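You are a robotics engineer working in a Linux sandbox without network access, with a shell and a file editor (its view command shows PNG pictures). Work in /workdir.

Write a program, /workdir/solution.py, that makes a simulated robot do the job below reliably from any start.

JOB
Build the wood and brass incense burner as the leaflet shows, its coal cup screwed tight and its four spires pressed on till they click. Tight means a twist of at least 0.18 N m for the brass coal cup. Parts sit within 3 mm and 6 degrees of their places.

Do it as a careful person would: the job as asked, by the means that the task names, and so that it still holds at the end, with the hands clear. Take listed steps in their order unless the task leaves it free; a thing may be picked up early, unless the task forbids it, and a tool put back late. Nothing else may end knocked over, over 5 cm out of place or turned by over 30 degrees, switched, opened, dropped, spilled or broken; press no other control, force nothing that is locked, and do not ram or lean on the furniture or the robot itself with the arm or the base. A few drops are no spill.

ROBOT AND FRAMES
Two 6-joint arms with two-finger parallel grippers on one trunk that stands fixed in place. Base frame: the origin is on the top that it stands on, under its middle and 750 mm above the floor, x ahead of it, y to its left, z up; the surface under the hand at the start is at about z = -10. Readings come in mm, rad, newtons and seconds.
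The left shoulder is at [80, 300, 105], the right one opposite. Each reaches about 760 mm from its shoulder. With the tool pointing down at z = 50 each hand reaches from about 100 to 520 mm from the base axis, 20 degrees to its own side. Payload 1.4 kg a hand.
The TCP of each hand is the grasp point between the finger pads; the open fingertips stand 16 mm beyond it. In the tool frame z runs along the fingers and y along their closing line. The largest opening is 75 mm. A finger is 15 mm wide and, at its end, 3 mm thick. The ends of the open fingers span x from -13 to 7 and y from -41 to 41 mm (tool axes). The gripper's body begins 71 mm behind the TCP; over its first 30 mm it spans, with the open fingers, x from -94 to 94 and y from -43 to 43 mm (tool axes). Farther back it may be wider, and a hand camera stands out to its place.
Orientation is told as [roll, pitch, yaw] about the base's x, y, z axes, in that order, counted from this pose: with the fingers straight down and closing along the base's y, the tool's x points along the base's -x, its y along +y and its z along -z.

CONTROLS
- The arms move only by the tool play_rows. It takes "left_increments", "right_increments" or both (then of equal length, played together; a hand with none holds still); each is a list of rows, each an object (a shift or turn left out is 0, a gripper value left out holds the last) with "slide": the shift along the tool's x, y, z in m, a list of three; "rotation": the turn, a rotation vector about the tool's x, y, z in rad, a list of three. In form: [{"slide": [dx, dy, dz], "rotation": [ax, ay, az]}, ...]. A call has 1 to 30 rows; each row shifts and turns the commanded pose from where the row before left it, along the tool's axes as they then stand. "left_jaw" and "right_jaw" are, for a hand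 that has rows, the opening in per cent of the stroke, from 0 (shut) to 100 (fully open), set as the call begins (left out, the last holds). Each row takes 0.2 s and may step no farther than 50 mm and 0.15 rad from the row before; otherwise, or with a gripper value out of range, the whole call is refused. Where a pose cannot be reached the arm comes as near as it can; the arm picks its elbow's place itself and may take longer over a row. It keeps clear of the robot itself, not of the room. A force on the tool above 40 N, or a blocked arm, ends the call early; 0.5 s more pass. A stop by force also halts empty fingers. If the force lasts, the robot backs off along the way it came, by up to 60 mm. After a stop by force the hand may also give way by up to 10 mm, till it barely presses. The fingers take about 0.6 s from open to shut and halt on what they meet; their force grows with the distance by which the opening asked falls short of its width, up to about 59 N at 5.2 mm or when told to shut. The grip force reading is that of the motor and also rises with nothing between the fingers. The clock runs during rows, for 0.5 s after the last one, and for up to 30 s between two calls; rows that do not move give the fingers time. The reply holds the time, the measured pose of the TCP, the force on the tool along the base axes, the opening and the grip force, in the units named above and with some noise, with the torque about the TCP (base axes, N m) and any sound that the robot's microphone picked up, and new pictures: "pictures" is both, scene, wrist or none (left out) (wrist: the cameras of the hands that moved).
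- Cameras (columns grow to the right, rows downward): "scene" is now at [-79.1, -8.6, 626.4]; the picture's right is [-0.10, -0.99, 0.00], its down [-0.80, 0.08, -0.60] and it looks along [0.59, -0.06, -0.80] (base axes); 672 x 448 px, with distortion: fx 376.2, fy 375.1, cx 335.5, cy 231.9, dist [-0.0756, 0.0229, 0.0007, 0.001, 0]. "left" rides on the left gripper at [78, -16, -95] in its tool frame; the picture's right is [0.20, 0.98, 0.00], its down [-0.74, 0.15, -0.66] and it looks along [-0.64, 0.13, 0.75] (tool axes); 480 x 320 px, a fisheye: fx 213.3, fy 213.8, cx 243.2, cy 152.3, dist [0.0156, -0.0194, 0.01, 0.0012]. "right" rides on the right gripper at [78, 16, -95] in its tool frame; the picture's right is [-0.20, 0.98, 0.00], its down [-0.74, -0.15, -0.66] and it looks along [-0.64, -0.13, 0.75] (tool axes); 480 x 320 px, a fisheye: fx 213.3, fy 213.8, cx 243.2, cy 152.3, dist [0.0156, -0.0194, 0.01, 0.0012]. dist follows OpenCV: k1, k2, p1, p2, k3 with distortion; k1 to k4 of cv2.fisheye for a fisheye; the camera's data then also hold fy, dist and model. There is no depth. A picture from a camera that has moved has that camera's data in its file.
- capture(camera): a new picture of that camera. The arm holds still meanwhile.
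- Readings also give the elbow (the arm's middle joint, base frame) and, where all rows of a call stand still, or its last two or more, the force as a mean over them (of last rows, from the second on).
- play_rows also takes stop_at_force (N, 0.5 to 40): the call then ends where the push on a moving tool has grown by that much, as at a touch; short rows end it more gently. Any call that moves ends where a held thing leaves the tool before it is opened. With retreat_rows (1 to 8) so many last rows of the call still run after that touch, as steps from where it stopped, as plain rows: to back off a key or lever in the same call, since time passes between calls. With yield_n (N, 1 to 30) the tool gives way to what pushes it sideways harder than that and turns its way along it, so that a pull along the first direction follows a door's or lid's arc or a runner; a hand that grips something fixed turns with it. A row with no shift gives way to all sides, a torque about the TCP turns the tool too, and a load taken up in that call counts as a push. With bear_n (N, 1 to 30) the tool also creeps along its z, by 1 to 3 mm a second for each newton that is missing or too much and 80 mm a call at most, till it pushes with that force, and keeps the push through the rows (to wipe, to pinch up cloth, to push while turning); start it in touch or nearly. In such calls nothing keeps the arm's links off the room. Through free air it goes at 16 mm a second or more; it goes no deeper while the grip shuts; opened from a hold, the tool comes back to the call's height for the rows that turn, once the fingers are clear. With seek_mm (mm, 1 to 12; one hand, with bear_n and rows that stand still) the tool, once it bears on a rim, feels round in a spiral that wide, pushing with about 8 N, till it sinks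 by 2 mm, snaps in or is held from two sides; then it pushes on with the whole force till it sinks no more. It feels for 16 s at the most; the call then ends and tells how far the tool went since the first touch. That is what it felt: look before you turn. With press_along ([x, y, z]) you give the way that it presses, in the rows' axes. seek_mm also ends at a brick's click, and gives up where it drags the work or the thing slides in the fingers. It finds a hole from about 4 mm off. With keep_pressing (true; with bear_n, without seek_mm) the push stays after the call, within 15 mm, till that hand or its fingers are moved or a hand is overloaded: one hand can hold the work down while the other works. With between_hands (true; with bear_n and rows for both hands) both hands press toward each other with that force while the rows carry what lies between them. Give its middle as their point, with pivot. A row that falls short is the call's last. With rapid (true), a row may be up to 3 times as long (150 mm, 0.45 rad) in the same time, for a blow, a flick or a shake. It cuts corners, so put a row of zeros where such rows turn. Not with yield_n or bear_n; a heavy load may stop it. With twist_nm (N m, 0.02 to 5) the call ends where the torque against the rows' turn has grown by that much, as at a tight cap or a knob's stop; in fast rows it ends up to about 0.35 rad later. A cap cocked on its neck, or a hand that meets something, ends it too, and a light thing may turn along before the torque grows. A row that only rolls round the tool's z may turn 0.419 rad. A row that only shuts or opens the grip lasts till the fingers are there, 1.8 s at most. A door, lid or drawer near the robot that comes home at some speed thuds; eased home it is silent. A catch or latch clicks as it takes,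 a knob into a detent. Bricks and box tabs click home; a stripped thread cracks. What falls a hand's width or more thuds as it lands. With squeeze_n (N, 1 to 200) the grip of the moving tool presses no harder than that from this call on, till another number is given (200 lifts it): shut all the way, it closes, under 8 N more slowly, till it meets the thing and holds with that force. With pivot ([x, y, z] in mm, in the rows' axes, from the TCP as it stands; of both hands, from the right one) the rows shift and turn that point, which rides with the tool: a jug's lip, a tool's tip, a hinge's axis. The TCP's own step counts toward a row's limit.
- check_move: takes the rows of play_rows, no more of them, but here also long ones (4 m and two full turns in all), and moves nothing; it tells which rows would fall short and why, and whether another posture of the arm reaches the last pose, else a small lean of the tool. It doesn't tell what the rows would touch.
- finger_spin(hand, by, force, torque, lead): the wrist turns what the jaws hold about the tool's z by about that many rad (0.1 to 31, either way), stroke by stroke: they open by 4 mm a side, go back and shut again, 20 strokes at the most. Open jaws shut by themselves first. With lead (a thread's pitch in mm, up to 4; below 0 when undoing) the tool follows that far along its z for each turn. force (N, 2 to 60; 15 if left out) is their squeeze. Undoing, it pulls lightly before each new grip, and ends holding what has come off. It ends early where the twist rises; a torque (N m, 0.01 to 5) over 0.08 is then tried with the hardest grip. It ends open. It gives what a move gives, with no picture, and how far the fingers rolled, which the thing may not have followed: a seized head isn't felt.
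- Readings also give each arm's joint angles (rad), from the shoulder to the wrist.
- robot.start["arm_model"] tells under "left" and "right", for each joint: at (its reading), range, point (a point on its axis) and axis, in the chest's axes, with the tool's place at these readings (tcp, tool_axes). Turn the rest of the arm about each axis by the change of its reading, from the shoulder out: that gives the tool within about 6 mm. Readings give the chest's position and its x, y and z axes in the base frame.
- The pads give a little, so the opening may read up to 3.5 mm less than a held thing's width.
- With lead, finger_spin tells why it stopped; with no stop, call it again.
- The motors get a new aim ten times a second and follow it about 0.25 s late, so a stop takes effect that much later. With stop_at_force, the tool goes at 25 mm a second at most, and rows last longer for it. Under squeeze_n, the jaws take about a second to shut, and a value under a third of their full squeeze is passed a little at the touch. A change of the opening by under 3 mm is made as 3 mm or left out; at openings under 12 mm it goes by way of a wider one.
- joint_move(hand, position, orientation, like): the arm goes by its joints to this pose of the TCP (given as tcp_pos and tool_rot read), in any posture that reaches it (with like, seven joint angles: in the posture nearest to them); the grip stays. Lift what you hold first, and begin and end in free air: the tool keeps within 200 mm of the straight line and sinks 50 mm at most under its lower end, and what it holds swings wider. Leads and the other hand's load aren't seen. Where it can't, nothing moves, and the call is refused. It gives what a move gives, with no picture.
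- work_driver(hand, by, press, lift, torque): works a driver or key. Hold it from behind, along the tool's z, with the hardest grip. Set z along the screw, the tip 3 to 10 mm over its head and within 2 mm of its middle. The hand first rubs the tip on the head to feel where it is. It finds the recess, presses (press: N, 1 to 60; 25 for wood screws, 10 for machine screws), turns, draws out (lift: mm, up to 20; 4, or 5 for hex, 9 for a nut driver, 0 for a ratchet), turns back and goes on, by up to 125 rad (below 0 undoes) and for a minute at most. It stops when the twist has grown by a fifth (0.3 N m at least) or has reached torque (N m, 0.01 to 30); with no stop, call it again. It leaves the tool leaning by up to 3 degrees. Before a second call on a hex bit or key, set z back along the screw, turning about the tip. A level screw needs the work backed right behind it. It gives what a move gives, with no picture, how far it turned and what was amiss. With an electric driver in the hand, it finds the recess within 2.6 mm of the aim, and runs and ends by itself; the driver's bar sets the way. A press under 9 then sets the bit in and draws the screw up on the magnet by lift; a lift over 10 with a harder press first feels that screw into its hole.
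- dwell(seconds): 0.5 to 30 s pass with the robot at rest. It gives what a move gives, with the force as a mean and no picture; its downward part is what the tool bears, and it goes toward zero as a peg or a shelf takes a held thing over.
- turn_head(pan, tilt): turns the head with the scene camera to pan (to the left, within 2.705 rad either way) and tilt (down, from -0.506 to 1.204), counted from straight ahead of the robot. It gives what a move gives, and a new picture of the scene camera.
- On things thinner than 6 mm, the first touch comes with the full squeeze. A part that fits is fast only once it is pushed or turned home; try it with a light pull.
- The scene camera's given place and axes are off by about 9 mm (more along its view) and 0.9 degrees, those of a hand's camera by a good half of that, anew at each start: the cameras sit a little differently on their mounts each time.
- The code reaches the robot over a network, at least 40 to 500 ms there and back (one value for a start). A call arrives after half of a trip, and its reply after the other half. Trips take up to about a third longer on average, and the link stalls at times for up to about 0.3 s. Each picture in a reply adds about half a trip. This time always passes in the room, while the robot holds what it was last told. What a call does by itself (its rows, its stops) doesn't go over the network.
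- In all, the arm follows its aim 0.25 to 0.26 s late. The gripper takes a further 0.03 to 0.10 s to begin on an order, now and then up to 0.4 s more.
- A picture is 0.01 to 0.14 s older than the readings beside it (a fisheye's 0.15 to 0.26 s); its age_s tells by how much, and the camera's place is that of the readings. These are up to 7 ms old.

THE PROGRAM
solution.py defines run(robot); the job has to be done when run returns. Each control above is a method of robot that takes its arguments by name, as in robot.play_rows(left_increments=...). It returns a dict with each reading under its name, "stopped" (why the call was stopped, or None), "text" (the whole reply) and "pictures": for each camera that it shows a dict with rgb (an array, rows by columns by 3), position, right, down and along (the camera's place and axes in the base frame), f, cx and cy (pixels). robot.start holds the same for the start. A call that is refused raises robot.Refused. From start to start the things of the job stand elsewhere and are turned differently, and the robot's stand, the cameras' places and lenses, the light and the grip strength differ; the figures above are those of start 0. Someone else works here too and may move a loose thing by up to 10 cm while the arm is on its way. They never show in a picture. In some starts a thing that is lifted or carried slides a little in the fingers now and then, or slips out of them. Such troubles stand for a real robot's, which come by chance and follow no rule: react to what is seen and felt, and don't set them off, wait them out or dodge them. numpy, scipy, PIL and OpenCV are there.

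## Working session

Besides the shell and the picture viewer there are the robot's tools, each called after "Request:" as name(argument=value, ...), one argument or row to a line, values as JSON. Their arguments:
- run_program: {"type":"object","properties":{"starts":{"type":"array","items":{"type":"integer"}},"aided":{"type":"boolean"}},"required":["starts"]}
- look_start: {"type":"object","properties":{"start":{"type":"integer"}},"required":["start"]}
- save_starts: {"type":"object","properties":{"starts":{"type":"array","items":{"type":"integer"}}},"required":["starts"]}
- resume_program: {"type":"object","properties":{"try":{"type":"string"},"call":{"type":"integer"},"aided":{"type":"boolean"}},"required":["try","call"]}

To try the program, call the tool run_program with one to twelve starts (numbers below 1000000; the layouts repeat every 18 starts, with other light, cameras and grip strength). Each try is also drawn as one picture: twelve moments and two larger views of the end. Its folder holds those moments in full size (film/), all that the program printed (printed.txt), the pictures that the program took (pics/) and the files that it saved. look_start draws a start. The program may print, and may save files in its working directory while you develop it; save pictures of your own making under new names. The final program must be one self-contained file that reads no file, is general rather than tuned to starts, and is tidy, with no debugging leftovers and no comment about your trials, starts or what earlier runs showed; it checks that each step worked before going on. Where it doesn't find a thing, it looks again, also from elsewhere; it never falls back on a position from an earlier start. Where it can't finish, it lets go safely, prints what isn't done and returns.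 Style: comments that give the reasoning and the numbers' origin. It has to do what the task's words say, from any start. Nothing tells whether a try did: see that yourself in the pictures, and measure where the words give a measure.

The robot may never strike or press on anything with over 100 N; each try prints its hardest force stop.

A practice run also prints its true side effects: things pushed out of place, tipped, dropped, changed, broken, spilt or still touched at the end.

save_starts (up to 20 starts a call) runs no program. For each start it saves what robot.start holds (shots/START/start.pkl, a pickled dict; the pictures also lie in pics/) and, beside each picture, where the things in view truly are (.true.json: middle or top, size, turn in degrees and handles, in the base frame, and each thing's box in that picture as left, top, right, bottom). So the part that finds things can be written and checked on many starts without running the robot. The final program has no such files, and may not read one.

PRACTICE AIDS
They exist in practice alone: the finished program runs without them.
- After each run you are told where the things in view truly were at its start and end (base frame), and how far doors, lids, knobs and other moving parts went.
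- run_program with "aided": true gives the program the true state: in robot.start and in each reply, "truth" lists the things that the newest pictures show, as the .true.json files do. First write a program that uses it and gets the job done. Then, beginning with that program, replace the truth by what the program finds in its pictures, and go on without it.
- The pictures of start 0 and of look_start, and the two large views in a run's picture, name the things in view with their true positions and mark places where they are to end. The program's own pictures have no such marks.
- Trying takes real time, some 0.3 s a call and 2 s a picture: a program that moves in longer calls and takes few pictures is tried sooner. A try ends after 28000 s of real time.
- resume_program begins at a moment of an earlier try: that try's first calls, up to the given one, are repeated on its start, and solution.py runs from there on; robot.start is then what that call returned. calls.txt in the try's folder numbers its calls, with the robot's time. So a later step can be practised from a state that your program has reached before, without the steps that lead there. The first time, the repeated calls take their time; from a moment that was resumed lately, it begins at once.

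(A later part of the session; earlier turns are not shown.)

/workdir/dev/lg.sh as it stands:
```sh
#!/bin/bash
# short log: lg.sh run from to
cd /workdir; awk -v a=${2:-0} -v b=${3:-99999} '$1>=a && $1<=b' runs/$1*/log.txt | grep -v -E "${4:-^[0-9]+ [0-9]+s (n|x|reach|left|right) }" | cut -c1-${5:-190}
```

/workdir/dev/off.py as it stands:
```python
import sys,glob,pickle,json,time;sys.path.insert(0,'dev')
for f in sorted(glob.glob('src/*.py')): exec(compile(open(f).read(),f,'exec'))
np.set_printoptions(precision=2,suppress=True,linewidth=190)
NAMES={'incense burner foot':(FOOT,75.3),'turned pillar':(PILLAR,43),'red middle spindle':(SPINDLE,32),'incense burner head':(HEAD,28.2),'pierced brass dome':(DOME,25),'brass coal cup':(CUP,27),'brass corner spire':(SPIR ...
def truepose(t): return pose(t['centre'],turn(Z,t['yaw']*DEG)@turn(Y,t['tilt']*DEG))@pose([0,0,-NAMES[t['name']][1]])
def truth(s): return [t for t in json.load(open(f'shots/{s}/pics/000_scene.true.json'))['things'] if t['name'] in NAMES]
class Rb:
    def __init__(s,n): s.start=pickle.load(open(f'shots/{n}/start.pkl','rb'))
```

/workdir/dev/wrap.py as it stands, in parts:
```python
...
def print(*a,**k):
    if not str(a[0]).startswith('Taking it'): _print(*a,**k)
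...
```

```bash
cd /workdir && bash dev/lg.sh 040_start43 0 135 | head -90; ls runs/040_start43 | grep -v ov_ | head -40
```

```text
7 15s   pic1 s:
8 15s   pic2 s: leafl+86(1.0,-22.4)
8 15s adopt leafl [ 611.7 -125.5 88.3] 0 True
9 18s   pic3 s:
10 18s   pic4 s: foot+95(1.9,2.9)
10 18s adopt foot [ 315.5 -422.2 26.7] 0 True
10 18s adopt head [ 307.2 -159.7 24. ] 0 True
10 18s adopt holde [233.2 52.8 10. ] 0 True
10 18s adopt polis [ 561. -576.7 14. ] 0 True
10 18s adopt cup [ 136.2 -182. 27. ] 0 True
10 18s adopt spind [155.6 -83.3 32. ] 0 True
10 18s adopt spire0 [ 60.9 -107.7 7.3] 90 True
10 18s adopt spire1 [72.4 47. 7.3] 90 True
10 18s adopt spire2 [346.5 92.2 7.3] 90 True
10 18s adopt spire3 [402. 99.9 7.3] 90 True
11 28s   pic5 s:
12 28s   pic6 s:
13 31s   pic7 s:
14 31s   pic8 s:
15 33s   pic9 s:
16 33s   pic10 s: foot+87(1.6,0.6) head+83(0.2,-0.5) holde+70(0.2,-0.7) pilla0+96(0.4,-0.3) pilla1+85(0.2,-0.1) pilla2+85(0.2,-0.0) pilla3+95(0.4,-0.1) cup+61(0.1,-0.1) spind+96(0.3,-0.2) sp
17 36s   pic11 s:
18 36s   pic12 s: foot+93(0.0,0.2) head+89(0.0,0.1) holde+99(0.1,-0.2) pilla0+92(0.2,-0.2) pilla1+94(0.2,-0.2) pilla2+84(0.1,-0.1) pilla3+87(0.1,-0.0) cup+65(0.0,-0.1) spind+96(0.0,0.0) spir
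19 40s   pic13 s:
20 40s   pic14 s: head+89(0.3,-0.0) holde+98(0.0,-0.1) pilla0+94(0.1,-0.1) pilla1+92(0.1,-0.0) pilla2+84(0.1,-0.1) pilla3+93(0.0,-0.0) cup+69(0.1,-0.1) spind+100(0.1,-0.0) spire1+100(0.0,0.0
21 44s   pic15 s:
22 44s   pic16 s: foot+88(0.1,0.1) head+85(0.1,-0.0) holde+64(0.0,-0.1) pilla0+93(0.0,0.0) pilla1+88(0.0,-0.0) pilla2+90(0.0,-0.1) pilla3+97(0.0,0.0) cup+67(0.0,-0.1) spind+96(0.0,-0.0) spir
25 52s   pic17 s:
26 52s   pic18 s: head+90(0.0,0.1) holde+98(0.0,-0.1) pilla0+89(0.0,-0.0) pilla1+76(0.0,-0.0) pilla2+83(0.0,-0.1) pilla3+94(0.0,-0.1) cup+68(0.1,-0.1) spind+97(0.0,-0.0) spire1+98(0.0,0.0) s
29 61s   pic19 s:
30 61s   pic20 s: head+91(0.0,0.1) holde+98(0.0,-0.1) pilla0+96(0.0,-0.0) pilla1+85(0.0,-0.0) pilla2+87(0.0,-0.0) pilla3+94(0.0,-0.0) cup+64(0.0,-0.0) spind+98(0.0,-0.0) spire1+98(0.0,0.0) s
35 73s   pic21 s:
36 73s   pic22 s: foot+88(0.0,0.1) head+79(0.0,-0.0) holde+68(0.0,-0.1) pilla0+91(0.0,-0.1) pilla1+91(0.0,-0.0) pilla2+86(0.0,-0.1) pilla3+98(0.0,-0.1) cup-43 spind+99(0.0,-0.0) spire0+95(0.
36 73s adopt cup [ 134.1 -181.6 27. ] 0 False
36 73s adopt dome [ 146.2 -194.7 16.2] 119 True
37 77s   pic23 s:
37 77s ADVANCE spindle
37 77s plan spind right 0.12 None 0.12
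41 85s   pic24 r: head-21 holde+98(4.7,-1.0) pilla1+98(0.2,-0.1) pilla2+95(0.1,0.4) dome-0 spind+84(0.4,0.2)
43 90s   pic25 r: head+78(0.4,0.9) holde+96(0.6,0.5) pilla1+98(0.1,0.0) pilla2+91(0.1,-0.0) dome-1 spind+90(0.2,-0.0)
45 93s   pic26 r: head+74(0.6,-0.1) holde+94(0.1,-0.0) pilla1+100(0.1,-0.1) pilla2+82(0.0,-0.0) dome-1 spind+80(0.2,0.0)
46 98s grasp right spind tilt 30.33 push [ 0.1 0.1 -0.9] tz 42 0 F [-0.4 -0.1 -0.7] w 24.3
48 100s   pic27 r: spind+73(0.4,-0.3)
48 100s place right spind 
49 107s TRUE spin(304,-426,190 y125 t1)
51 108s   pic28 r: foot+97(3.9,0.8) spind+74(0.1,-0.0)
52 108s   pic29 s: foot+91(0.0,0.0) spind+81(0.4,-0.2)
54 110s   pic30 r: foot+99(0.7,-0.0) spind+76(0.0,0.0)
55 111s lower off [ -0.3 0.3 101.9] [0. 0.1 0.1] push [ 0.2 -0.1 -0.6] tz -22 -20 F [0.6 0.3 0.8] w 24.3 sd [0.6 1. 0.9 0.4 0.3 8. ]
67 127s lowered None off [ 1.1 1. -0.1] [ 0.3 -0. 0.2] push [ 0.9 -0.2 -3.8] tz -2 0 F [ 0.5 -0.1 -4.4] w 23.4
68 128s TRUE spin(308,-425,80 y137 t0)
71 132s   pic31 r: foot+95(0.6,-0.0) spind+86(0.5,-0.4)
71 132s sits spind True [ 0.4 -0.1 -0.3] 0.68
72 132s   pic32 r: foot+95(0.0,-0.0) spind+88(0.0,-0.1)
73 132s   pic33 s: foot+87(0.0,-0.0) head+85(0.0,0.0) holde+67(0.0,-0.1) pilla0+97(0.0,0.0) pilla1+86(0.0,0.0) pilla2+93(0.0,-0.0) pilla3+98(0.0,-0.0) dome+46(0.1,0.0) spind+90(0.0,-0.0) spi
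73 132s hover [ 134.5 -181.6 60. ]
73 132s MISHAP no hand can look there
73 132s hover [ 308.6 -423.7 80.5]
76 142s   pic34 r: foot+88(4.3,1.7) spind+78(0.3,-0.2) cup-22
76 142s adopt cup [ 61. -474.9 23.6] 71 False
76 142s adopt cup [ 59.1 -483.8 23.6] 71 False
76 142s adopt cup [ 57.9 -473.6 23.6] 71 False
76 142s adopt cup [ 67.8 -478.2 27. ] 0 False
80 158s   pic35 s:
81 158s   pic36 s: foot+93(0.1,0.0) head+91(0.0,0.1) holde+96(0.0,-0.0) pilla0+91(0.0,0.0) pilla1+94(0.0,-0.0) pilla2+97(0.0,-0.0) pilla3+93(0.0,-0.0) dome+51(3.4,0.7) spind+91(0.1,0.1) spir
82 162s   pic37 s:
83 162s   pic38 s: head+89(0.0,0.0) holde+97(0.0,-0.1) pilla0+96(0.0,-0.0) pilla1+86(0.0,0.0) pilla2+86(0.0,-0.0) pilla3+94(0.0,-0.0) dome+64(3.3,1.2) spire1+98(0.0,0.0) spire2+100(0.0,0.0) 
84 166s   pic39 s:
85 166s   pic40 s: foot+89(0.0,0.0) head+83(0.0,-0.0) holde+71(0.0,-0.0) pilla0+92(0.0,0.0) pilla1+98(0.0,-0.0) pilla2+93(0.0,-0.0) pilla3+97(0.0,-0.0) dome+47(6.5,-1.4) spind+95(0.0,0.0) sp
88 174s   pic41 s:
89 174s   pic42 s: head+91(0.0,0.0) holde+97(0.0,-0.1) pilla0+85(0.0,-0.0) pilla1+79(0.0,-0.0) pilla2+82(0.0,-0.0) pilla3+87(0.0,-0.0) dome+68(5.6,1.7) spire1+95(0.0,0.0) spire2+98(0.0,0.0) 
92 183s   pic43 s:
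93 183s   pic44 s: head+91(0.0,0.0) holde+97(0.0,-0.0) pilla0+89(0.0,-0.0) pilla1+91(0.0,-0.0) pilla2+87(0.0,-0.0) pilla3+91(0.0,-0.0) dome+69(0.1,-0.1) spire1+95(0.0,0.0) spire2+98(0.0,0.0)
98 195s   pic45 s:
99 195s   pic46 s: foot+87(0.0,-0.0) head+85(0.0,-0.0) holde+66(0.0,-0.0) pilla0+91(0.0,0.0) pilla1+96(0.0,-0.0) pilla2+96(0.0,-0.0) pilla3+96(0.0,-0.0) dome+51(5.7,-0.9) spind+95(0.0,0.0) s
102 204s   pic47 s:
103 204s   pic48 s: foot+90(0.0,0.0) head+94(0.0,-0.0) holde+75(1.8,-0.2) pilla0+90(1.3,0.3) pilla1+93(0.8,-0.1) pilla2+96(0.2,0.0) pilla3+96(0.1,0.0) dome+47(0.1,-0.1) spind+94(0.0,0.0) spi
103 204s hover [250, 0, 60]
107 215s   pic49 l: holde+99(26.7,6.1) pilla0+89(0.7,0.5) pilla1+92(0.1,-0.3) pilla2+95(0.1,0.2) pilla3+96(0.2,0.5) spire1+87(0.2,-0.1)
107 215s hover [450, 130, 60]
110 220s   pic50 l: holde+98(10.2,0.8) pilla0+84(0.5,-0.8) pilla2+99(0.4,0.8) pilla3+99(0.1,-0.0) spire2+93(0.1,0.2) spire3+95(0.3,-0.2)
110 220s hover [250, 280, 60]
113 229s   pic51 l:
113 229s hover [430, 450, 60]
116 237s   pic52 l:
116 237s hover [220, 560, 60]
119 241s   pic53 l:
119 241s hover [0, 520, 60]
123 252s   pic54 l:
123 252s hover [80, 130, 60]
calls.txt
ck_133.pkl
ck_168.pkl
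ck_198.pkl
ck_225.pkl
ck_262.pkl
ck_298.pkl
ck_299.pkl
ck_300.pkl
ck_301.pkl
ck_302.pkl
ck_303.pkl
ck_304.pkl
ck_305.pkl
ck_306.pkl
ck_307.pkl
ck_308.pkl
ck_309.pkl
ck_310.pkl
ck_37.pkl
film
film.png
fits.pkl
log.txt
ov
pics
printed.txt
rec.pkl
solution.py
start.pkl
```

```bash
cd /workdir && bash dev/lg.sh 040_start38 120 250 '^[0-9]+ [0-9]+s +(n|x|reach|left|right) ' 220
```

```text
120 191s TRUE pill(435,-186,85 y-114 t0)
122 193s   pic31 r: foot+79(1.1,-0.4) pilla2+85(0.2,-0.2) pilla3+70(0.5,0.1) spind+94(0.0,0.0)
122 193s sits pilla3 True [ 0.6 -0.5 0.2] 0.22
122 193s ADVANCE pillar
122 193s plan pilla0 left 0.36 None 0.27
127 205s   pic32 l: holde+86(0.9,0.2) pilla0+86(1.1,1.7) pilla1+90(0.6,-0.1)
129 208s   pic33 l: holde+94(0.2,0.0) pilla0+81(0.3,0.1) pilla1+86(0.1,-0.1)
131 210s   pic34 l: holde+89(0.2,0.0) pilla0+93(0.2,0.3) pilla1+82(0.1,-0.0)
133 214s grasp left pilla0 tilt 41.78 push [ 0.6 -0.5 -1.4] tz 43 10 F [ 0.1 0.2 -1.1] w 16.8
135 216s   pic35 l: pilla0+88(0.7,0.6)
135 216s place left pilla0 
136 221s TRUE pill(429,-100,114 y-158 t1)
138 222s   pic36 l: foot+94(3.4,-0.5) pilla2+94(0.1,-0.0) pilla3+71(0.5,0.1) spind+79(0.2,-0.1) pilla0+58(0.0,-0.1)
139 222s   pic37 s: foot+89(0.0,-0.3) pilla2+96(0.1,-0.1) pilla3+94(0.5,-0.3) spind+77(0.0,-0.0) pilla0+85(0.3,-0.2)
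143 227s   pic38 l: foot+94(1.1,-0.1) pilla2+97(0.1,-0.1) pilla3+72(0.2,0.1) spind+84(0.1,-0.1) pilla0+77(0.1,-0.1)
150 234s lower off [ 0.3 0.2 15.1] [ 0.1 -0.1 -0. ] push [ 0.1 -0.4 -1.1] tz -37 20 F [ 0.5 -0. -0.9] w 16.8 sd [1.1 1.1 1.1 0.3 0.6 2.3]
155 242s lowered None off [-2.8 -0.2 1.5] [-0.4 0.6 0.2] push [-0.1 0.2 -1.3] tz 18 -10 F [ 1.6 -0.3 -0. ] w 16.8
156 242s   pic39 l: foot+90(0.9,-0.5) pilla2+96(0.1,-0.1) pilla3+73(0.1,0.0) spind+70(0.0,-0.0) pilla0+62(0.2,-0.1)
156 242s upright? [-0.1 -0.4 2. ] 0.51 sd [0.6 0.2 0.4 0.2 0.8 2.3] push [-0.1 0.2 -1.3] true [(86.0, 1)]
165 251s   pic40 l: foot+93(0.2,-0.1) pilla2+94(0.1,-0.0) pilla3+74(0.1,-0.0) spind+71(0.0,-0.0) pilla0+68(0.2,0.1)
165 251s upright? [-0.2 0.1 2.5] 0.1 sd [0.6 0.2 0.4 0.3 0.8 2.3] push [ 0. 0.5 -0.4] true [(87.0, 1)]
166 254s TRUE pill(642,-80,8 y59 t90) pill(588,-197,8 y162 t90) pill(436,82,8 y-166 t90)
167 256s TRUE pill(617,-139,8 y63 t90) pill(645,-216,8 y162 t90)
168 256s   pic41 l: foot+92(1.3,0.1) pilla0-12 pilla2-16 pilla3-25 spind+80(0.2,0.1)
169 256s   pic42 s: foot+86(0.1,-0.2) pilla0-34 pilla2-7 pilla3-8 spind+82(0.0,-0.1)
169 256s MISHAP the pillar is not where it was
169 256s DISENGAGE
171 260s   pic43 l: foot+93(0.5,0.1) head-0 pilla2-7 pilla3-17 spind+90(0.2,0.1) pilla0+93(1.5,-1.6)
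171 260s adopt pilla0 [ 661.3 -209.7 8.7] 90 True
172 262s   pic44 s:
172 262s ADVANCE pillar
172 262s plan pilla1 left 0.48 None 0.15
175 267s   pic45 l: holde+96(3.1,0.6) pilla1+93(0.1,0.1)
177 270s   pic46 l: holde+93(0.4,0.2) pilla1+85(0.1,0.1)
179 272s   pic47 l: holde+94(0.7,0.2) pilla1+90(0.1,0.1)
181 276s grasp left pilla1 tilt 41.99 push [ 0.4 -0.5 -1.5] tz -29 -10 F [ 0.2 0.5 -0.4] w 16.8
183 278s   pic48 l: pilla1+92(0.1,0.2)
183 278s place left pilla1 
184 283s TRUE pill(427,-98,112 y-158 t0)
186 284s   pic49 l: foot+91(2.9,0.5) pilla2-19 pilla3-26 spind+94(0.1,0.1) pilla1+70(0.1,-0.1)
187 284s   pic50 s: foot+88(0.1,-0.3) pilla2-3 pilla3-9 spind+87(0.0,-0.1) pilla1+91(0.8,0.5)
189 287s   pic51 l: foot+92(0.1,0.1) pilla2-15 pilla3-33 spind+83(0.1,0.1) pilla1+81(0.1,-0.2)
192 291s lower off [ 0.3 -0.3 15.5] [ 0.1 -0.3 -0.2] push [-0.3 0.5 0.8] tz -13 30 F [-1.9 1.6 -0.9] w 16.8 sd [1.1 1.1 1. 0.3 0.6 2.3]
201 304s lowered None off [-0.6 -1.2 0.2] [-0.1 0.3 -0.4] push [ 0.1 -0.1 -0.8] tz 45 -20 F [-0. -0.3 -0. ] w 16.8
202 304s   pic52 l: foot+92(0.3,-0.2) pilla2-13 pilla3-23 spind+70(0.0,-0.0) pilla1+74(0.1,-0.2)
202 304s upright? [-0.3 -0.2 0.4] 0.33 sd [0.6 0.2 0.4 0.2 0.7 2.3] push [ 0.1 -0.1 -0.8] true [(85.0, 0)]
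203 306s TRUE pill(425,-102,85 y-159 t0)
205 308s   pic53 l: foot+90(1.8,-0.3) pilla1+87(0.1,-0.1) pilla2-15 pilla3-26 spind+97(0.1,-0.0)
205 308s sits pilla1 True [-0.5 -0.5 0.4] 0.19
205 308s ADVANCE pillar
205 308s plan pilla0 right 2.84 None 0.11
211 324s   pic54 r: pilla0+72(5.9,1.9)
213 327s   pic55 r: pilla0+72(1.1,-0.4)
215 331s   pic56 r: pilla0+74(1.4,-0.4)
224 343s grasp right pilla0 tilt 63.86 push [ 0. 1.9 -2.1] tz -43 0 F [-0.3 1.1 -1.5] w 16.5
226 345s   pic57 r: pilla0+88(2.0,-0.5)
226 345s place right pilla0 
227 353s TRUE pill(404,-144,227 y-32 t169)
228 357s TRUE pill(388,-148,107 y-26 t179)
230 358s   pic58 r: foot+82(4.0,-0.7) pilla1+88(0.1,0.1) pilla2-7 pilla3-12 spind-39 pilla0+77(0.2,0.2)
231 358s   pic59 s: foot+88(0.1,-0.2) head+70(17.3,-8.5) pilla1+93(0.0,-0.0) pilla2-12 spind+72(0.0,-0.0)
233 361s   pic60 r: foot+86(0.6,-0.2) pilla1+86(0.0,0.1) pilla2-14 pilla3-8 spind+56(0.1,-0.1) pilla0+76(0.0,0.1)
235 364s lower off [ 0.3 0.2 14.2] [ 0.1 -0.1 0. ] push [ 0.4 0.2 -0.4] tz 56 -10 F [ 2.2 -0.9 0.6] w 16.5 sd [1. 0.6 0.7 0.3 0.7 2. ]
244 376s lowered None off [ 1.8 -0.2 1.2] [-0.1 -0.4 0. ] push [ 0.1 -0.1 -1.2] tz 19 -20 F [-1. 0.8 -2.1] w 16.5
245 376s   pic61 r: foot+85(1.1,-0.3) pilla1+79(0.1,-0.1) pilla2-11 pilla3-8 spind+44(0.1,-0.0) pilla0+69(0.0,0.1)
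245 376s upright? [ 0.2 -0.1 0.6] 0.27 sd [0.6 0.3 0.3 0.3 0.7 2.1] push [ 0.1 -0. -1.1] true [(85.0, 179)]
246 378s TRUE pill(387,-148,85 y-25 t180)
248 381s   pic62 r: foot+87(0.8,0.1) pilla0+64(0.9,-1.2) pilla1+90(0.2,0.2) pilla2-15 pilla3-17 spind-42
248 381s sits pilla0 True [-0.8 -0.5 1. ] 1.09
248 381s hover [ 442.8 -143.1 84.7]
248 381s MISHAP no hand can look there
248 381s DISENGAGE
249 384s ADVANCE head
249 384s plan head right 0.21 None 0.24
```

```bash
cd /workdir && cat dev/tr.py dev/rc.py; python3 dev/tr.py 040_start38 150 168 pillar; bash dev/lg.sh 040_start38 150 167 'zzz' 200; sed -n 160,170p runs/040_start38/calls.txt | cut -c1-250
```

```text
# true offset of the held thing from nearest seat, per call: tr.py RUN a b kindname
exec(open('dev/off.py').read())
R=pickle.load(open(glob.glob(f'runs/{sys.argv[1]}*')[0]+'/rec.pkl','rb'));last=None
for n in range(int(sys.argv[2]),int(sys.argv[3])+1):
    c,k,r=R[n]
    if c=='capture': continue
    h=k.get('hand') or ('left' if 'left_increments' in k else 'right');T=r['truth']
    C=[t for t in T if sys.argv[4] in t['name'] and 'holder' not in t['name']]
    if not C: continue
    t=min(C,key=lambda t:norm(np.subtract(t['centre'],r[h+'_tcp_pos'])));kind=NAMES[t['name']][0]
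    B=[b for b in T if NAMES.get(b['name'],[0])[0] is SEATS[kind][0]]
    if not B: continue
    S=[truepose(B[0])@s for s in SEATS[kind][1]];P=truepose(t);d=min((P[:3,3]-s[:3,3] for s in S),key=norm)
    s=f"({d[0]:.1f},{d[1]:.1f},{d[2]:.0f})t{t['tilt']}"
    if s!=last: print(f'{n}:{s}',end=' ')
    last=s
print()
import sys,glob,pickle,numpy as np
R=pickle.load(open(glob.glob(f'runs/{sys.argv[1]}*')[0]+'/rec.pkl','rb'))
for n in range(int(sys.argv[2]),int(sys.argv[3])+1):
    c,k,r=R[n]
    if c=='capture': print(n,c,k);continue
    h=k.get('hand') or ('left' if 'left_increments' in k else 'right');rows=k.get(h+'_increments',[])
    print(n,r['time_s'],c[:5],h[0],len(rows),np.round(1e3*np.sum([x['slide'] for x in rows],0),1),{a:b for a,b in k.items() if 'incr' not in a and a not in('like','position','orientation')},r[h+'_tcp_pos'],'F',r[h+'_wrist_force'],'T',r[h+'_wrist_torque'],'w',r[h+'_grip_width'],r[h+'_grasp_force'],r.get('heard') or '',*([r[h+'_joint angles']] if len(sys.argv)>4 else []))
150:(0.4,-2.2,16)t0 151:(-0.6,-1.2,11)t0 153:(0.4,-2.2,11)t0 154:(0.4,-1.2,11)t0 155:(0.1,0.1,2)t1 157:(1.1,0.1,1)t1 163:(1.1,0.1,2)t1 164:(1.1,0.1,3)t1 166:(52.2,194.2,-33)t90 
150 234s reach 7 [-0.3 0.2 -0.1] push [ 0.1 -0.4 -1.1]
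150 234s lower off [ 0.3 0.2 15.1] [ 0.1 -0.1 -0. ] push [ 0.1 -0.4 -1.1] tz -37 20 F [ 0.5 -0. -0.9] w 16.8 sd [1.1 1.1 1.1 0.3 0.6 2.3]
151 236s n off [-1.4 0.5 10.5] [-0.1 0.2 -0.1] push [-0.1 -0.3 -0.7] tz 5 90 F [ 5.7 -4.4 1.9] w 16.8
152 237s n off [-0.2 -1.1 10.7] [-0. 0.1 -0.2] push [ 0.3 -0.9 -1.5] tz 36 10 F [ 1.5 -0.7 0.4] w 16.8
153 238s n off [ 0.8 -0.7 10.7] [ 0.1 -0.1 -0. ] push [ 0.5 -1.1 -2. ] tz 21 -10 F [ 0.6 -0.7 -1.9] w 16.8
154 241s n off [-0. 0.7 10.4] [-0.1 -0.3 -0. ] push [ 0.3 -0.8 -2.6] tz 44 20 F [-0. 0.5 -2.5] w 16.8
155 242s n off [-2.8 -0.2 1.5] [-0.4 0.6 0.2] push [-0.1 0.2 -1.3] tz 18 -10 F [ 1.6 -0.3 -0. ] w 16.8
155 242s lowered None off [-2.8 -0.2 1.5] [-0.4 0.6 0.2] push [-0.1 0.2 -1.3] tz 18 -10 F [ 1.6 -0.3 -0. ] w 16.8
156 242s   pic39 l: foot+90(0.9,-0.5) pilla2+96(0.1,-0.1) pilla3+73(0.1,0.0) spind+70(0.0,-0.0) pilla0+62(0.2,-0.1)
156 242s upright? [-0.1 -0.4 2. ] 0.51 sd [0.6 0.2 0.4 0.2 0.8 2.3] push [-0.1 0.2 -1.3] true [(86.0, 1)]
157 244s n off [-0.4 -0.7 1.3] [-0.1 0.2 0. ] push [-0.1 0.2 -1.1] tz 16 -80 F [-3.3 2.9 -1.1] w 16.8
158 245s n off [-0.5 -0.7 0.8] [-0.2 0.3 -0. ] push [-0. 0.2 -0.9] tz 21 -60 F [ 1.6 -0.5 0.7] w 16.8
159 246s n off [-0.5 -0.5 1. ] [-0.2 0. -0. ] push [-0. 0.4 -0.7] tz 30 0 F [-0.4 0.9 -1.7] w 16.8
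160 247s n off [-0.6 0.3 1.6] [-0.1 0.1 0.1] push [-0. 0.4 -0.6] tz 39 -50 F [-3.9 3.3 -1. ] w 16.8
161 248s n off [-0.6 -0.7 1.1] [-0.1 0.2 -0.1] push [-0. 0.4 -0.4] tz 64 20 F [-1.3 0.5 -0. ] w 16.8
162 249s n off [-0.7 -0.2 1.1] [ 0.1 -0. -0.1] push [-0.1 0.5 -0.2] tz 81 -40 F [-1.1 1.4 -1. ] w 16.8
163 250s n off [-0.3 -1. 2. ] [ 0.1 -0. -0.2] push [-0.1 0.5 -0.2] tz 102 -80 F [-1.9 2. -1.2] w 16.8
164 251s n off [-0.9 -0.5 2.7] [-0.1 0.1 0.5] push [ 0. 0.5 -0.4] tz 3 -20 F [ 1.2 -1.9 0.6] w 16.8
164 251s reach 8 [ 0.6 -0.6 -0.6] push [ 0. 0.5 -0.4]
165 251s   pic40 l: foot+93(0.2,-0.1) pilla2+94(0.1,-0.0) pilla3+74(0.1,-0.0) spind+71(0.0,-0.0) pilla0+68(0.2,0.1)
165 251s upright? [-0.2 0.1 2.5] 0.1 sd [0.6 0.2 0.4 0.3 0.8 2.3] push [ 0. 0.5 -0.4] true [(87.0, 1)]
166 254s TRUE pill(642,-80,8 y59 t90) pill(588,-197,8 y162 t90) pill(436,82,8 y-166 t90)
167 256s TRUE pill(617,-139,8 y63 t90) pill(645,-216,8 y162 t90)
160 247.4 s play_rows
161 248.3 s play_rows
162 249.2 s play_rows
163 250.2 s play_rows
164 251.1 s play_rows
165 251.3 s capture
166 253.7 s play_rows
167 255.8 s play_rows
168 256.1 s capture
169 257.0 s capture
170 259.5 s play_rows
```

```bash
cd /workdir && cat > solution.py <<'EOF'
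def show(tag,r):
    print(tag,r['left_grip_width'],r['left_grasp_force'],r['left_tcp_pos'],r['left_wrist_force'],r.get('heard'),[(t['centre'],t['tilt']) for t in r['truth'] if t['name']=='turned pillar'])
def run(robot):
    z=[{'slide':[0,0,0]}]
    for s in (20,8,4,2,1):
        show(s,robot.play_rows(left_increments=z*3,left_jaw=0,squeeze_n=s))
    show('open',robot.play_rows(left_increments=z*3,left_jaw=48))
    show('open',robot.play_rows(left_increments=z*3,left_jaw=48,squeeze_n=200))
EOF
```

```text
(no output)
```

Request:
resume_program(
  try="040_start38",
  call=165,
  aided=true,
)

```text
start 38: the program ran to its end; ended at 261 s after 7 calls; force stops 0; side effects: none; picture: runs/041_start38/film.png
truly, at the start (base frame, mm): incense burner foot middle [428.0, -143.0, 74.0], turned 141.0 degrees; turned pillar middle [362.0, 153.0, 51.0], turned -120.0 degrees; turned pillar middle [336.0, 108.0, 51.0], turned -120.0 degrees; turned pillar middle [317.0, 179.0, 51.0], turned -120.0 degrees; turned pillar middle [291.0, 134.0, 51.0], turned -120.0 degrees; red middle spindle middle [429.0, 222.0, 31.0], turned 26.0 degrees; incense burner head middle [223.0, -119.0, 27.0], turned -140.0 degrees; pierced brass dome middle [355.0, -340.0, 24.0], turned 133.0 degrees; brass coal cup middle [496.0, -365.0, 26.0], turned 179.0 degrees; brass corner spire middle [116.0, 221.0, 6.0], turned -45.0 degrees; brass corner spire middle [182.0, 229.0, 6.0], turned -96.0 degrees; brass corner spire middle [309.0, 40.0, 6.0], turned 145.0 degrees; brass corner spire middle [207.0, 99.0, 6.0], turned 38.0 degrees; pillar holder middle [327.0, 144.0, 9.0], turned -120.0 degrees; leaflet middle [599.0, 186.0, 132.0], turned -90.0 degrees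; tin of brass polish middle [705.0, -492.0, 13.0], turned -77.0 degrees
truly, at the end (base frame, mm): incense burner foot middle [430.0, -143.0, 74.0], turned 141.0 degrees; turned pillar middle [425.0, -100.0, 85.0], turned -158.0 degrees; turned pillar middle [435.0, -186.0, 85.0], turned -114.0 degrees; turned pillar middle [317.0, 179.0, 51.0], turned -120.0 degrees; turned pillar middle [472.0, -139.0, 85.0], turned -144.0 degrees; red middle spindle middle [430.0, -142.0, 85.0], turned -16.0 degrees; incense burner head middle [223.0, -119.0, 27.0], turned -140.0 degrees; pierced brass dome middle [355.0, -340.0, 24.0], turned 133.0 degrees; brass coal cup middle [496.0, -365.0, 26.0], turned 179.0 degrees; brass corner spire middle [116.0, 221.0, 6.0], turned -45.0 degrees; brass corner spire middle [182.0, 229.0, 6.0], turned -96.0 degrees; brass corner spire middle [309.0, 40.0, 6.0], turned 145.0 degrees; brass corner spire middle [207.0, 99.0, 6.0], turned 38.0 degrees; pillar holder middle [327.0, 144.0, 9.0], turned -120.0 degrees; leaflet middle [599.0, 186.0, 132.0], turned -90.0 degrees
20 17.2 21.0 [424.3, -93.6, 112.8] [0.1, -0.8, 0.5] None [([426.0, -100.0, 86.0], 1), ([435.0, -186.0, 85.0], 0), ([317.0, 179.0, 51.0], 0), ([472.0, -139.0, 85.0], 0)]
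8 17.2 11.5 [424.5, -93.3, 114.3] [0.0, 0.0, 0.0] None [([426.0, -100.0, 87.0], 1), ([435.0, -186.0, 85.0], 0), ([317.0, 179.0, 51.0], 0), ([472.0, -139.0, 85.0], 0)]
4 17.5 6.3 [424.7, -93.1, 114.2] [-0.3, -0.8, -0.6] None [([426.0, -100.0, 87.0], 1), ([435.0, -186.0, 85.0], 0), ([317.0, 179.0, 51.0], 0), ([472.0, -139.0, 85.0], 0)]
2 17.5 5.7 [424.3, -93.3, 114.2] [-0.9, 0.3, -0.5] None [([426.0, -100.0, 87.0], 1), ([435.0, -186.0, 85.0], 0), ([317.0, 179.0, 51.0], 0), ([472.0, -139.0, 85.0], 0)]
1 17.5 5.5 [425.3, -92.1, 113.8] [4.3, -4.4, 1.6] None [([425.0, -100.0, 86.0], 1), ([435.0, -186.0, 85.0], 0), ([317.0, 179.0, 51.0], 0), ([472.0, -139.0, 85.0], 0)]
open 35.6 0.1 [424.6, -92.5, 113.3] [0.5, 1.3, 0.1] None [([425.0, -100.0, 85.0], 0), ([435.0, -186.0, 85.0], 0), ([317.0, 179.0, 51.0], 0), ([472.0, -139.0, 85.0], 0)]
open 35.6 0.0 [424.6, -92.5, 113.3] [-0.5, -0.2, -0.2] None [([425.0, -100.0, 85.0], 0), ([435.0, -186.0, 85.0], 0), ([317.0, 179.0, 51.0], 0), ([472.0, -139.0, 85.0], 0)]
```

```bash
cd /workdir && cat > solution.py <<'EOF'
def show(tag,r):
    print(tag,r['left_grip_width'],r['left_grasp_force'],r['left_tcp_pos'],r['left_wrist_force'],r.get('heard'),[(t['centre'],t['tilt']) for t in r['truth'] if t['name']=='turned pillar'])
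def run(robot):
    z=[{'slide':[0,0,0]}]
    show('wait',robot.play_rows(left_increments=z*3))
    show('open',robot.play_rows(left_increments=z*3,left_jaw=48))
EOF
```

```text
(no output)
```

Request:
resume_program(
  try="040_start38",
  call=165,
  aided=true,
)

```text
start 38: the program ran to its end; ended at 254 s after 2 calls; force stops 0; side effects: none; picture: runs/042_start38/film.png
truly, at the start (base frame, mm): incense burner foot middle [428.0, -143.0, 74.0], turned 141.0 degrees; turned pillar middle [362.0, 153.0, 51.0], turned -120.0 degrees; turned pillar middle [336.0, 108.0, 51.0], turned -120.0 degrees; turned pillar middle [317.0, 179.0, 51.0], turned -120.0 degrees; turned pillar middle [291.0, 134.0, 51.0], turned -120.0 degrees; red middle spindle middle [429.0, 222.0, 31.0], turned 26.0 degrees; incense burner head middle [223.0, -119.0, 27.0], turned -140.0 degrees; pierced brass dome middle [355.0, -340.0, 24.0], turned 133.0 degrees; brass coal cup middle [496.0, -365.0, 26.0], turned 179.0 degrees; brass corner spire middle [116.0, 221.0, 6.0], turned -45.0 degrees; brass corner spire middle [182.0, 229.0, 6.0], turned -96.0 degrees; brass corner spire middle [309.0, 40.0, 6.0], turned 145.0 degrees; brass corner spire middle [207.0, 99.0, 6.0], turned 38.0 degrees; pillar holder middle [327.0, 144.0, 9.0], turned -120.0 degrees; leaflet middle [599.0, 186.0, 132.0], turned -90.0 degrees; tin of brass polish middle [705.0, -492.0, 13.0], turned -77.0 degrees
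truly, at the end (base frame, mm): incense burner foot middle [430.0, -144.0, 74.0], turned 141.0 degrees; turned pillar middle [620.0, -179.0, 8.0], turned 149.0 degrees; turned pillar middle [499.0, -206.0, 11.0], turned -176.0 degrees; turned pillar middle [317.0, 179.0, 51.0], turned -120.0 degrees; turned pillar middle [509.0, -46.0, 8.0], turned -129.0 degrees; red middle spindle middle [430.0, -144.0, 85.0], turned -18.0 degrees; incense burner head middle [223.0, -119.0, 27.0], turned -140.0 degrees; pierced brass dome middle [355.0, -340.0, 24.0], turned 133.0 degrees; brass coal cup middle [496.0, -365.0, 26.0], turned 179.0 degrees; brass corner spire middle [116.0, 221.0, 6.0], turned -45.0 degrees; brass corner spire middle [182.0, 229.0, 6.0], turned -96.0 degrees; brass corner spire middle [309.0, 40.0, 6.0], turned 145.0 degrees; brass corner spire middle [207.0, 99.0, 6.0], turned 38.0 degrees; pillar holder middle [327.0, 144.0, 9.0], turned -120.0 degrees; leaflet middle [599.0, 186.0, 132.0], turned -90.0 degrees
wait 16.8 49.8 [424.7, -93.6, 114.1] [-1.0, 1.0, -0.2] None [([426.0, -101.0, 87.0], 1), ([435.0, -186.0, 85.0], 0), ([317.0, 179.0, 51.0], 0), ([472.0, -139.0, 85.0], 0)]
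open 35.6 0.0 [424.4, -92.2, 113.6] [-1.5, 1.4, 0.0] None [([611.0, -173.0, 8.0], 90), ([499.0, -206.0, 11.0], 96), ([317.0, 179.0, 51.0], 0), ([509.0, -46.0, 8.0], 90)]
```

```bash
cd /workdir && cat > solution.py <<'EOF'
import numpy as np
from scipy.spatial.transform import Rotation as Ro
def P(r): return [(t['centre'],t['tilt']) for t in r['truth'] if t['name']=='turned pillar']
def run(robot):
    z=[{'slide':[0,0,0]}]
    R=Ro.from_euler('xyz',robot.start['left_tool_rot']).as_matrix()@np.diag([-1,1,-1])
    def sh(v): return robot.play_rows(left_increments=[{'slide':(R.T@np.array(v)/1000).round(4).tolist()}]+z*2)
    for d in [(0,0)]+[(a*x,a*y) for a in (2,4,7) for x,y in ((1,0),(0,1),(-1,0),(0,-1))]:
        robot.play_rows(left_increments=z*5,left_jaw=0,squeeze_n=200)
        r=sh([*d,2]);print(d,P(r)[0],r['left_wrist_force'],end=' -> ')
        r=robot.play_rows(left_increments=z*4,left_jaw=0,squeeze_n=1);print(P(r)[0],r['left_grasp_force'],end=' -> ')
        r=robot.play_rows(left_increments=z*3,left_jaw=48);print(P(r)[0])
        if P(r)[0][1]>10: return
        sh([-d[0],-d[1],-2])
EOF
```

```text
(no output)
```

Request:
resume_program(
  try="040_start38",
  call=165,
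  aided=true,
)

```text
start 38: the program ran to its end; ended at 288 s after 24 calls; force stops 0; side effects: none; picture: runs/043_start38/film.png
truly, at the start (base frame, mm): incense burner foot middle [428.0, -143.0, 74.0], turned 141.0 degrees; turned pillar middle [362.0, 153.0, 51.0], turned -120.0 degrees; turned pillar middle [336.0, 108.0, 51.0], turned -120.0 degrees; turned pillar middle [317.0, 179.0, 51.0], turned -120.0 degrees; turned pillar middle [291.0, 134.0, 51.0], turned -120.0 degrees; red middle spindle middle [429.0, 222.0, 31.0], turned 26.0 degrees; incense burner head middle [223.0, -119.0, 27.0], turned -140.0 degrees; pierced brass dome middle [355.0, -340.0, 24.0], turned 133.0 degrees; brass coal cup middle [496.0, -365.0, 26.0], turned 179.0 degrees; brass corner spire middle [116.0, 221.0, 6.0], turned -45.0 degrees; brass corner spire middle [182.0, 229.0, 6.0], turned -96.0 degrees; brass corner spire middle [309.0, 40.0, 6.0], turned 145.0 degrees; brass corner spire middle [207.0, 99.0, 6.0], turned 38.0 degrees; pillar holder middle [327.0, 144.0, 9.0], turned -120.0 degrees; leaflet middle [599.0, 186.0, 132.0], turned -90.0 degrees; tin of brass polish middle [705.0, -492.0, 13.0], turned -77.0 degrees
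truly, at the end (base frame, mm): incense burner foot middle [431.0, -141.0, 74.0], turned 143.0 degrees; turned pillar middle [545.0, -31.0, 8.0], turned -90.0 degrees; turned pillar middle [437.0, -184.0, 85.0], turned -117.0 degrees; turned pillar middle [317.0, 179.0, 51.0], turned -120.0 degrees; turned pillar middle [473.0, -136.0, 85.0], turned -136.0 degrees; red middle spindle middle [431.0, -141.0, 85.0], turned -14.0 degrees; incense burner head middle [223.0, -119.0, 27.0], turned -140.0 degrees; pierced brass dome middle [355.0, -340.0, 24.0], turned 133.0 degrees; brass coal cup middle [496.0, -365.0, 26.0], turned 179.0 degrees; brass corner spire middle [116.0, 221.0, 6.0], turned -45.0 degrees; brass corner spire middle [182.0, 229.0, 6.0], turned -96.0 degrees; brass corner spire middle [309.0, 40.0, 6.0], turned 145.0 degrees; brass corner spire middle [207.0, 99.0, 6.0], turned 38.0 degrees; pillar holder middle [327.0, 144.0, 9.0], turned -120.0 degrees; leaflet middle [599.0, 186.0, 132.0], turned -90.0 degrees
(0, 0) ([426.0, -100.0, 89.0], 1) [-1.2, 1.5, -0.8] -> ([426.0, -100.0, 89.0], 1) 4.9 -> ([425.0, -100.0, 85.0], 0)
(2, 0) ([426.0, -101.0, 89.0], 1) [-1.9, 1.0, -0.9] -> ([427.0, -101.0, 88.0], 1) 5.4 -> ([426.0, -101.0, 85.0], 0)
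(0, 2) ([426.0, -100.0, 86.0], 1) [1.4, -1.0, -0.2] -> ([426.0, -100.0, 87.0], 1) 4.6 -> ([425.0, -100.0, 85.0], 0)
(-2, 0) ([426.0, -100.0, 85.0], 1) [-1.1, -0.5, 0.2] -> ([426.0, -100.0, 85.0], 1) 5.1 -> ([426.0, -100.0, 85.0], 0)
(0, -2) ([427.0, -100.0, 86.0], 1) [-1.2, 1.6, -1.7] -> ([427.0, -101.0, 85.0], 2) 4.8 -> ([544.0, -32.0, 8.0], 89)
```

```bash
cd /workdir && cat > solution.py <<'EOF'
import numpy as np
from scipy.spatial.transform import Rotation as Ro
def P(r): return [(t['centre'],t['tilt']) for t in r['truth'] if t['name']=='turned pillar']
def run(robot):
    z=[{'slide':[0,0,0]}]
    R=Ro.from_euler('xyz',robot.start['left_tool_rot']).as_matrix()@np.diag([-1,1,-1])
    tot=np.zeros(3)
    def sh(v):
        tot[:]+=v
        return robot.play_rows(left_increments=[{'slide':(R.T@np.array(v)/1000).round(4).tolist()}]+z)
    for T,x,y in [(a,x,y) for a in (2,3,4) for x,y in ((0,-1),(1,0),(0,1),(-1,0))]:
        r=robot.play_rows(left_increments=z*5,left_jaw=0)
        for i in range(14):
            if P(r)[0][0][2]>=91: break
            r=sh([0,0,1])
        for i in range(14):
            if P(r)[0][1]>=T: break
            r=sh([x,y,.5*(91-P(r)[0][0][2])])
        print(T,x,y,i,P(r)[0],r['left_wrist_force'],end=' -> ')
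        r=robot.play_rows(left_increments=z*3,left_jaw=48);print(P(r)[0])
        if P(r)[0][1]>10: return
        sh(-tot-[0,0,2])
EOF
```

```text
(no output)
```

Request:
resume_program(
  try="040_start38",
  call=165,
  aided=true,
)

```text
start 38: the program ran to its end; ended at 400 s after 123 calls; force stops 0; side effects: none; picture: runs/044_start38/film.png
truly, at the start (base frame, mm): incense burner foot middle [428.0, -143.0, 74.0], turned 141.0 degrees; turned pillar middle [362.0, 153.0, 51.0], turned -120.0 degrees; turned pillar middle [336.0, 108.0, 51.0], turned -120.0 degrees; turned pillar middle [317.0, 179.0, 51.0], turned -120.0 degrees; turned pillar middle [291.0, 134.0, 51.0], turned -120.0 degrees; red middle spindle middle [429.0, 222.0, 31.0], turned 26.0 degrees; incense burner head middle [223.0, -119.0, 27.0], turned -140.0 degrees; pierced brass dome middle [355.0, -340.0, 24.0], turned 133.0 degrees; brass coal cup middle [496.0, -365.0, 26.0], turned 179.0 degrees; brass corner spire middle [116.0, 221.0, 6.0], turned -45.0 degrees; brass corner spire middle [182.0, 229.0, 6.0], turned -96.0 degrees; brass corner spire middle [309.0, 40.0, 6.0], turned 145.0 degrees; brass corner spire middle [207.0, 99.0, 6.0], turned 38.0 degrees; pillar holder middle [327.0, 144.0, 9.0], turned -120.0 degrees; leaflet middle [599.0, 186.0, 132.0], turned -90.0 degrees; tin of brass polish middle [705.0, -492.0, 13.0], turned -77.0 degrees
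truly, at the end (base frame, mm): incense burner foot middle [433.0, -140.0, 74.0], turned 138.0 degrees; turned pillar middle [491.0, 50.0, 8.0], turned -178.0 degrees; turned pillar middle [119.0, -313.0, 8.0], turned -163.0 degrees; turned pillar middle [317.0, 179.0, 51.0], turned -120.0 degrees; turned pillar middle [447.0, -121.0, 62.0], turned 82.0 degrees; red middle spindle middle [432.0, -140.0, 85.0], turned -30.0 degrees; incense burner head middle [223.0, -119.0, 27.0], turned -140.0 degrees; pierced brass dome middle [355.0, -340.0, 24.0], turned 133.0 degrees; brass coal cup middle [496.0, -365.0, 26.0], turned 179.0 degrees; brass corner spire middle [116.0, 221.0, 6.0], turned -45.0 degrees; brass corner spire middle [182.0, 229.0, 6.0], turned -96.0 degrees; brass corner spire middle [309.0, 40.0, 6.0], turned 145.0 degrees; brass corner spire middle [207.0, 99.0, 6.0], turned 38.0 degrees; pillar holder middle [327.0, 144.0, 9.0], turned -120.0 degrees; leaflet middle [599.0, 186.0, 132.0], turned -90.0 degrees
2 0 -1 5 ([426.0, -102.0, 91.0], 2) [-5.9, 4.6, -2.6] -> ([425.0, -101.0, 85.0], 0)
2 1 0 13 ([428.0, -101.0, 90.0], 1) [-2.9, 0.6, -0.7] -> ([427.0, -101.0, 85.0], 0)
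2 0 1 0 ([428.0, -100.0, 91.0], 3) [-0.4, 1.1, -1.5] -> ([427.0, -101.0, 85.0], 0)
2 -1 0 0 ([428.0, -101.0, 93.0], 2) [0.2, 0.6, -0.3] -> ([426.0, -101.0, 85.0], 0)
3 0 -1 12 ([428.0, -103.0, 91.0], 3) [-0.6, 1.7, -0.5] -> ([435.0, -96.0, 85.0], 1)
3 1 0 10 ([431.0, -101.0, 96.0], 3) [0.6, 0.2, 2.1] -> ([431.0, -99.0, 85.0], 0)
3 0 1 13 ([429.0, -97.0, 92.0], 2) [1.9, -2.1, 0.9] -> ([491.0, 50.0, 8.0], 90)
```

```bash
cd /workdir && cat > solution.py <<'EOF'
import numpy as np
from scipy.spatial.transform import Rotation as Ro
def P(r): return [(t['centre'],t['tilt']) for t in r['truth'] if t['name']=='turned pillar']
def run(robot):
    z=[{'slide':[0,0,0]}]
    R=Ro.from_euler('xyz',robot.start['left_tool_rot']).as_matrix()@np.diag([-1,1,-1])
    tot=np.zeros(3);Z=90
    def sh(v):
        tot[:]+=v
        return robot.play_rows(left_increments=[{'slide':(R.T@np.array(v)/1000).round(4).tolist()}]+z)
    for k in range(20):
        x,y=np.cos(k*2.4),np.sin(k*2.4)
        r=robot.play_rows(left_increments=z*5,left_jaw=0);c0=np.array(P(r)[0][0])
        for i in range(14):
            if P(r)[0][0][2]>=Z-1: break
            r=sh([0,0,1])
        for i in range(10):
            if P(r)[0][1]>=2: break
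            r=sh([.7*x,.7*y,.5*(Z-P(r)[0][0][2])])
        print(f'z{P(r)[0][0][2]:.0f}t{P(r)[0][1]}',end='>')
        r=robot.play_rows(left_increments=z*3,left_jaw=48);d=np.array(P(r)[0][0])-c0;print(f'{np.hypot(*d[:2]):.0f}',end=' ')
        if P(r)[0][1]>10: return
        sh(-tot);tot[:]=0
EOF
```

```text
(no output)
```

Request:
resume_program(
  try="040_start38",
  call=165,
  aided=true,
)

```text
start 38: the program ran to its end; ended at 266 s after 12 calls; force stops 0; side effects: none; picture: runs/045_start38/film.png
truly, at the start (base frame, mm): incense burner foot middle [428.0, -143.0, 74.0], turned 141.0 degrees; turned pillar middle [362.0, 153.0, 51.0], turned -120.0 degrees; turned pillar middle [336.0, 108.0, 51.0], turned -120.0 degrees; turned pillar middle [317.0, 179.0, 51.0], turned -120.0 degrees; turned pillar middle [291.0, 134.0, 51.0], turned -120.0 degrees; red middle spindle middle [429.0, 222.0, 31.0], turned 26.0 degrees; incense burner head middle [223.0, -119.0, 27.0], turned -140.0 degrees; pierced brass dome middle [355.0, -340.0, 24.0], turned 133.0 degrees; brass coal cup middle [496.0, -365.0, 26.0], turned 179.0 degrees; brass corner spire middle [116.0, 221.0, 6.0], turned -45.0 degrees; brass corner spire middle [182.0, 229.0, 6.0], turned -96.0 degrees; brass corner spire middle [309.0, 40.0, 6.0], turned 145.0 degrees; brass corner spire middle [207.0, 99.0, 6.0], turned 38.0 degrees; pillar holder middle [327.0, 144.0, 9.0], turned -120.0 degrees; leaflet middle [599.0, 186.0, 132.0], turned -90.0 degrees; tin of brass polish middle [705.0, -492.0, 13.0], turned -77.0 degrees
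truly, at the end (base frame, mm): incense burner foot middle [432.0, -141.0, 74.0], turned 147.0 degrees; turned pillar middle [435.0, -41.0, 17.0], turned -70.0 degrees; turned pillar middle [440.0, -231.0, 15.0], turned 99.0 degrees; turned pillar middle [317.0, 179.0, 51.0], turned -120.0 degrees; turned pillar middle [476.0, -141.0, 88.0], turned -178.0 degrees; red middle spindle middle [432.0, -141.0, 85.0], turned -55.0 degrees; incense burner head middle [223.0, -119.0, 27.0], turned -140.0 degrees; pierced brass dome middle [355.0, -340.0, 24.0], turned 133.0 degrees; brass coal cup middle [496.0, -365.0, 26.0], turned 179.0 degrees; brass corner spire middle [116.0, 221.0, 6.0], turned -45.0 degrees; brass corner spire middle [182.0, 229.0, 6.0], turned -96.0 degrees; brass corner spire middle [309.0, 40.0, 6.0], turned 145.0 degrees; brass corner spire middle [207.0, 99.0, 6.0], turned 38.0 degrees; pillar holder middle [327.0, 144.0, 9.0], turned -120.0 degrees; leaflet middle [599.0, 186.0, 132.0], turned -90.0 degrees
z90t2>40
```

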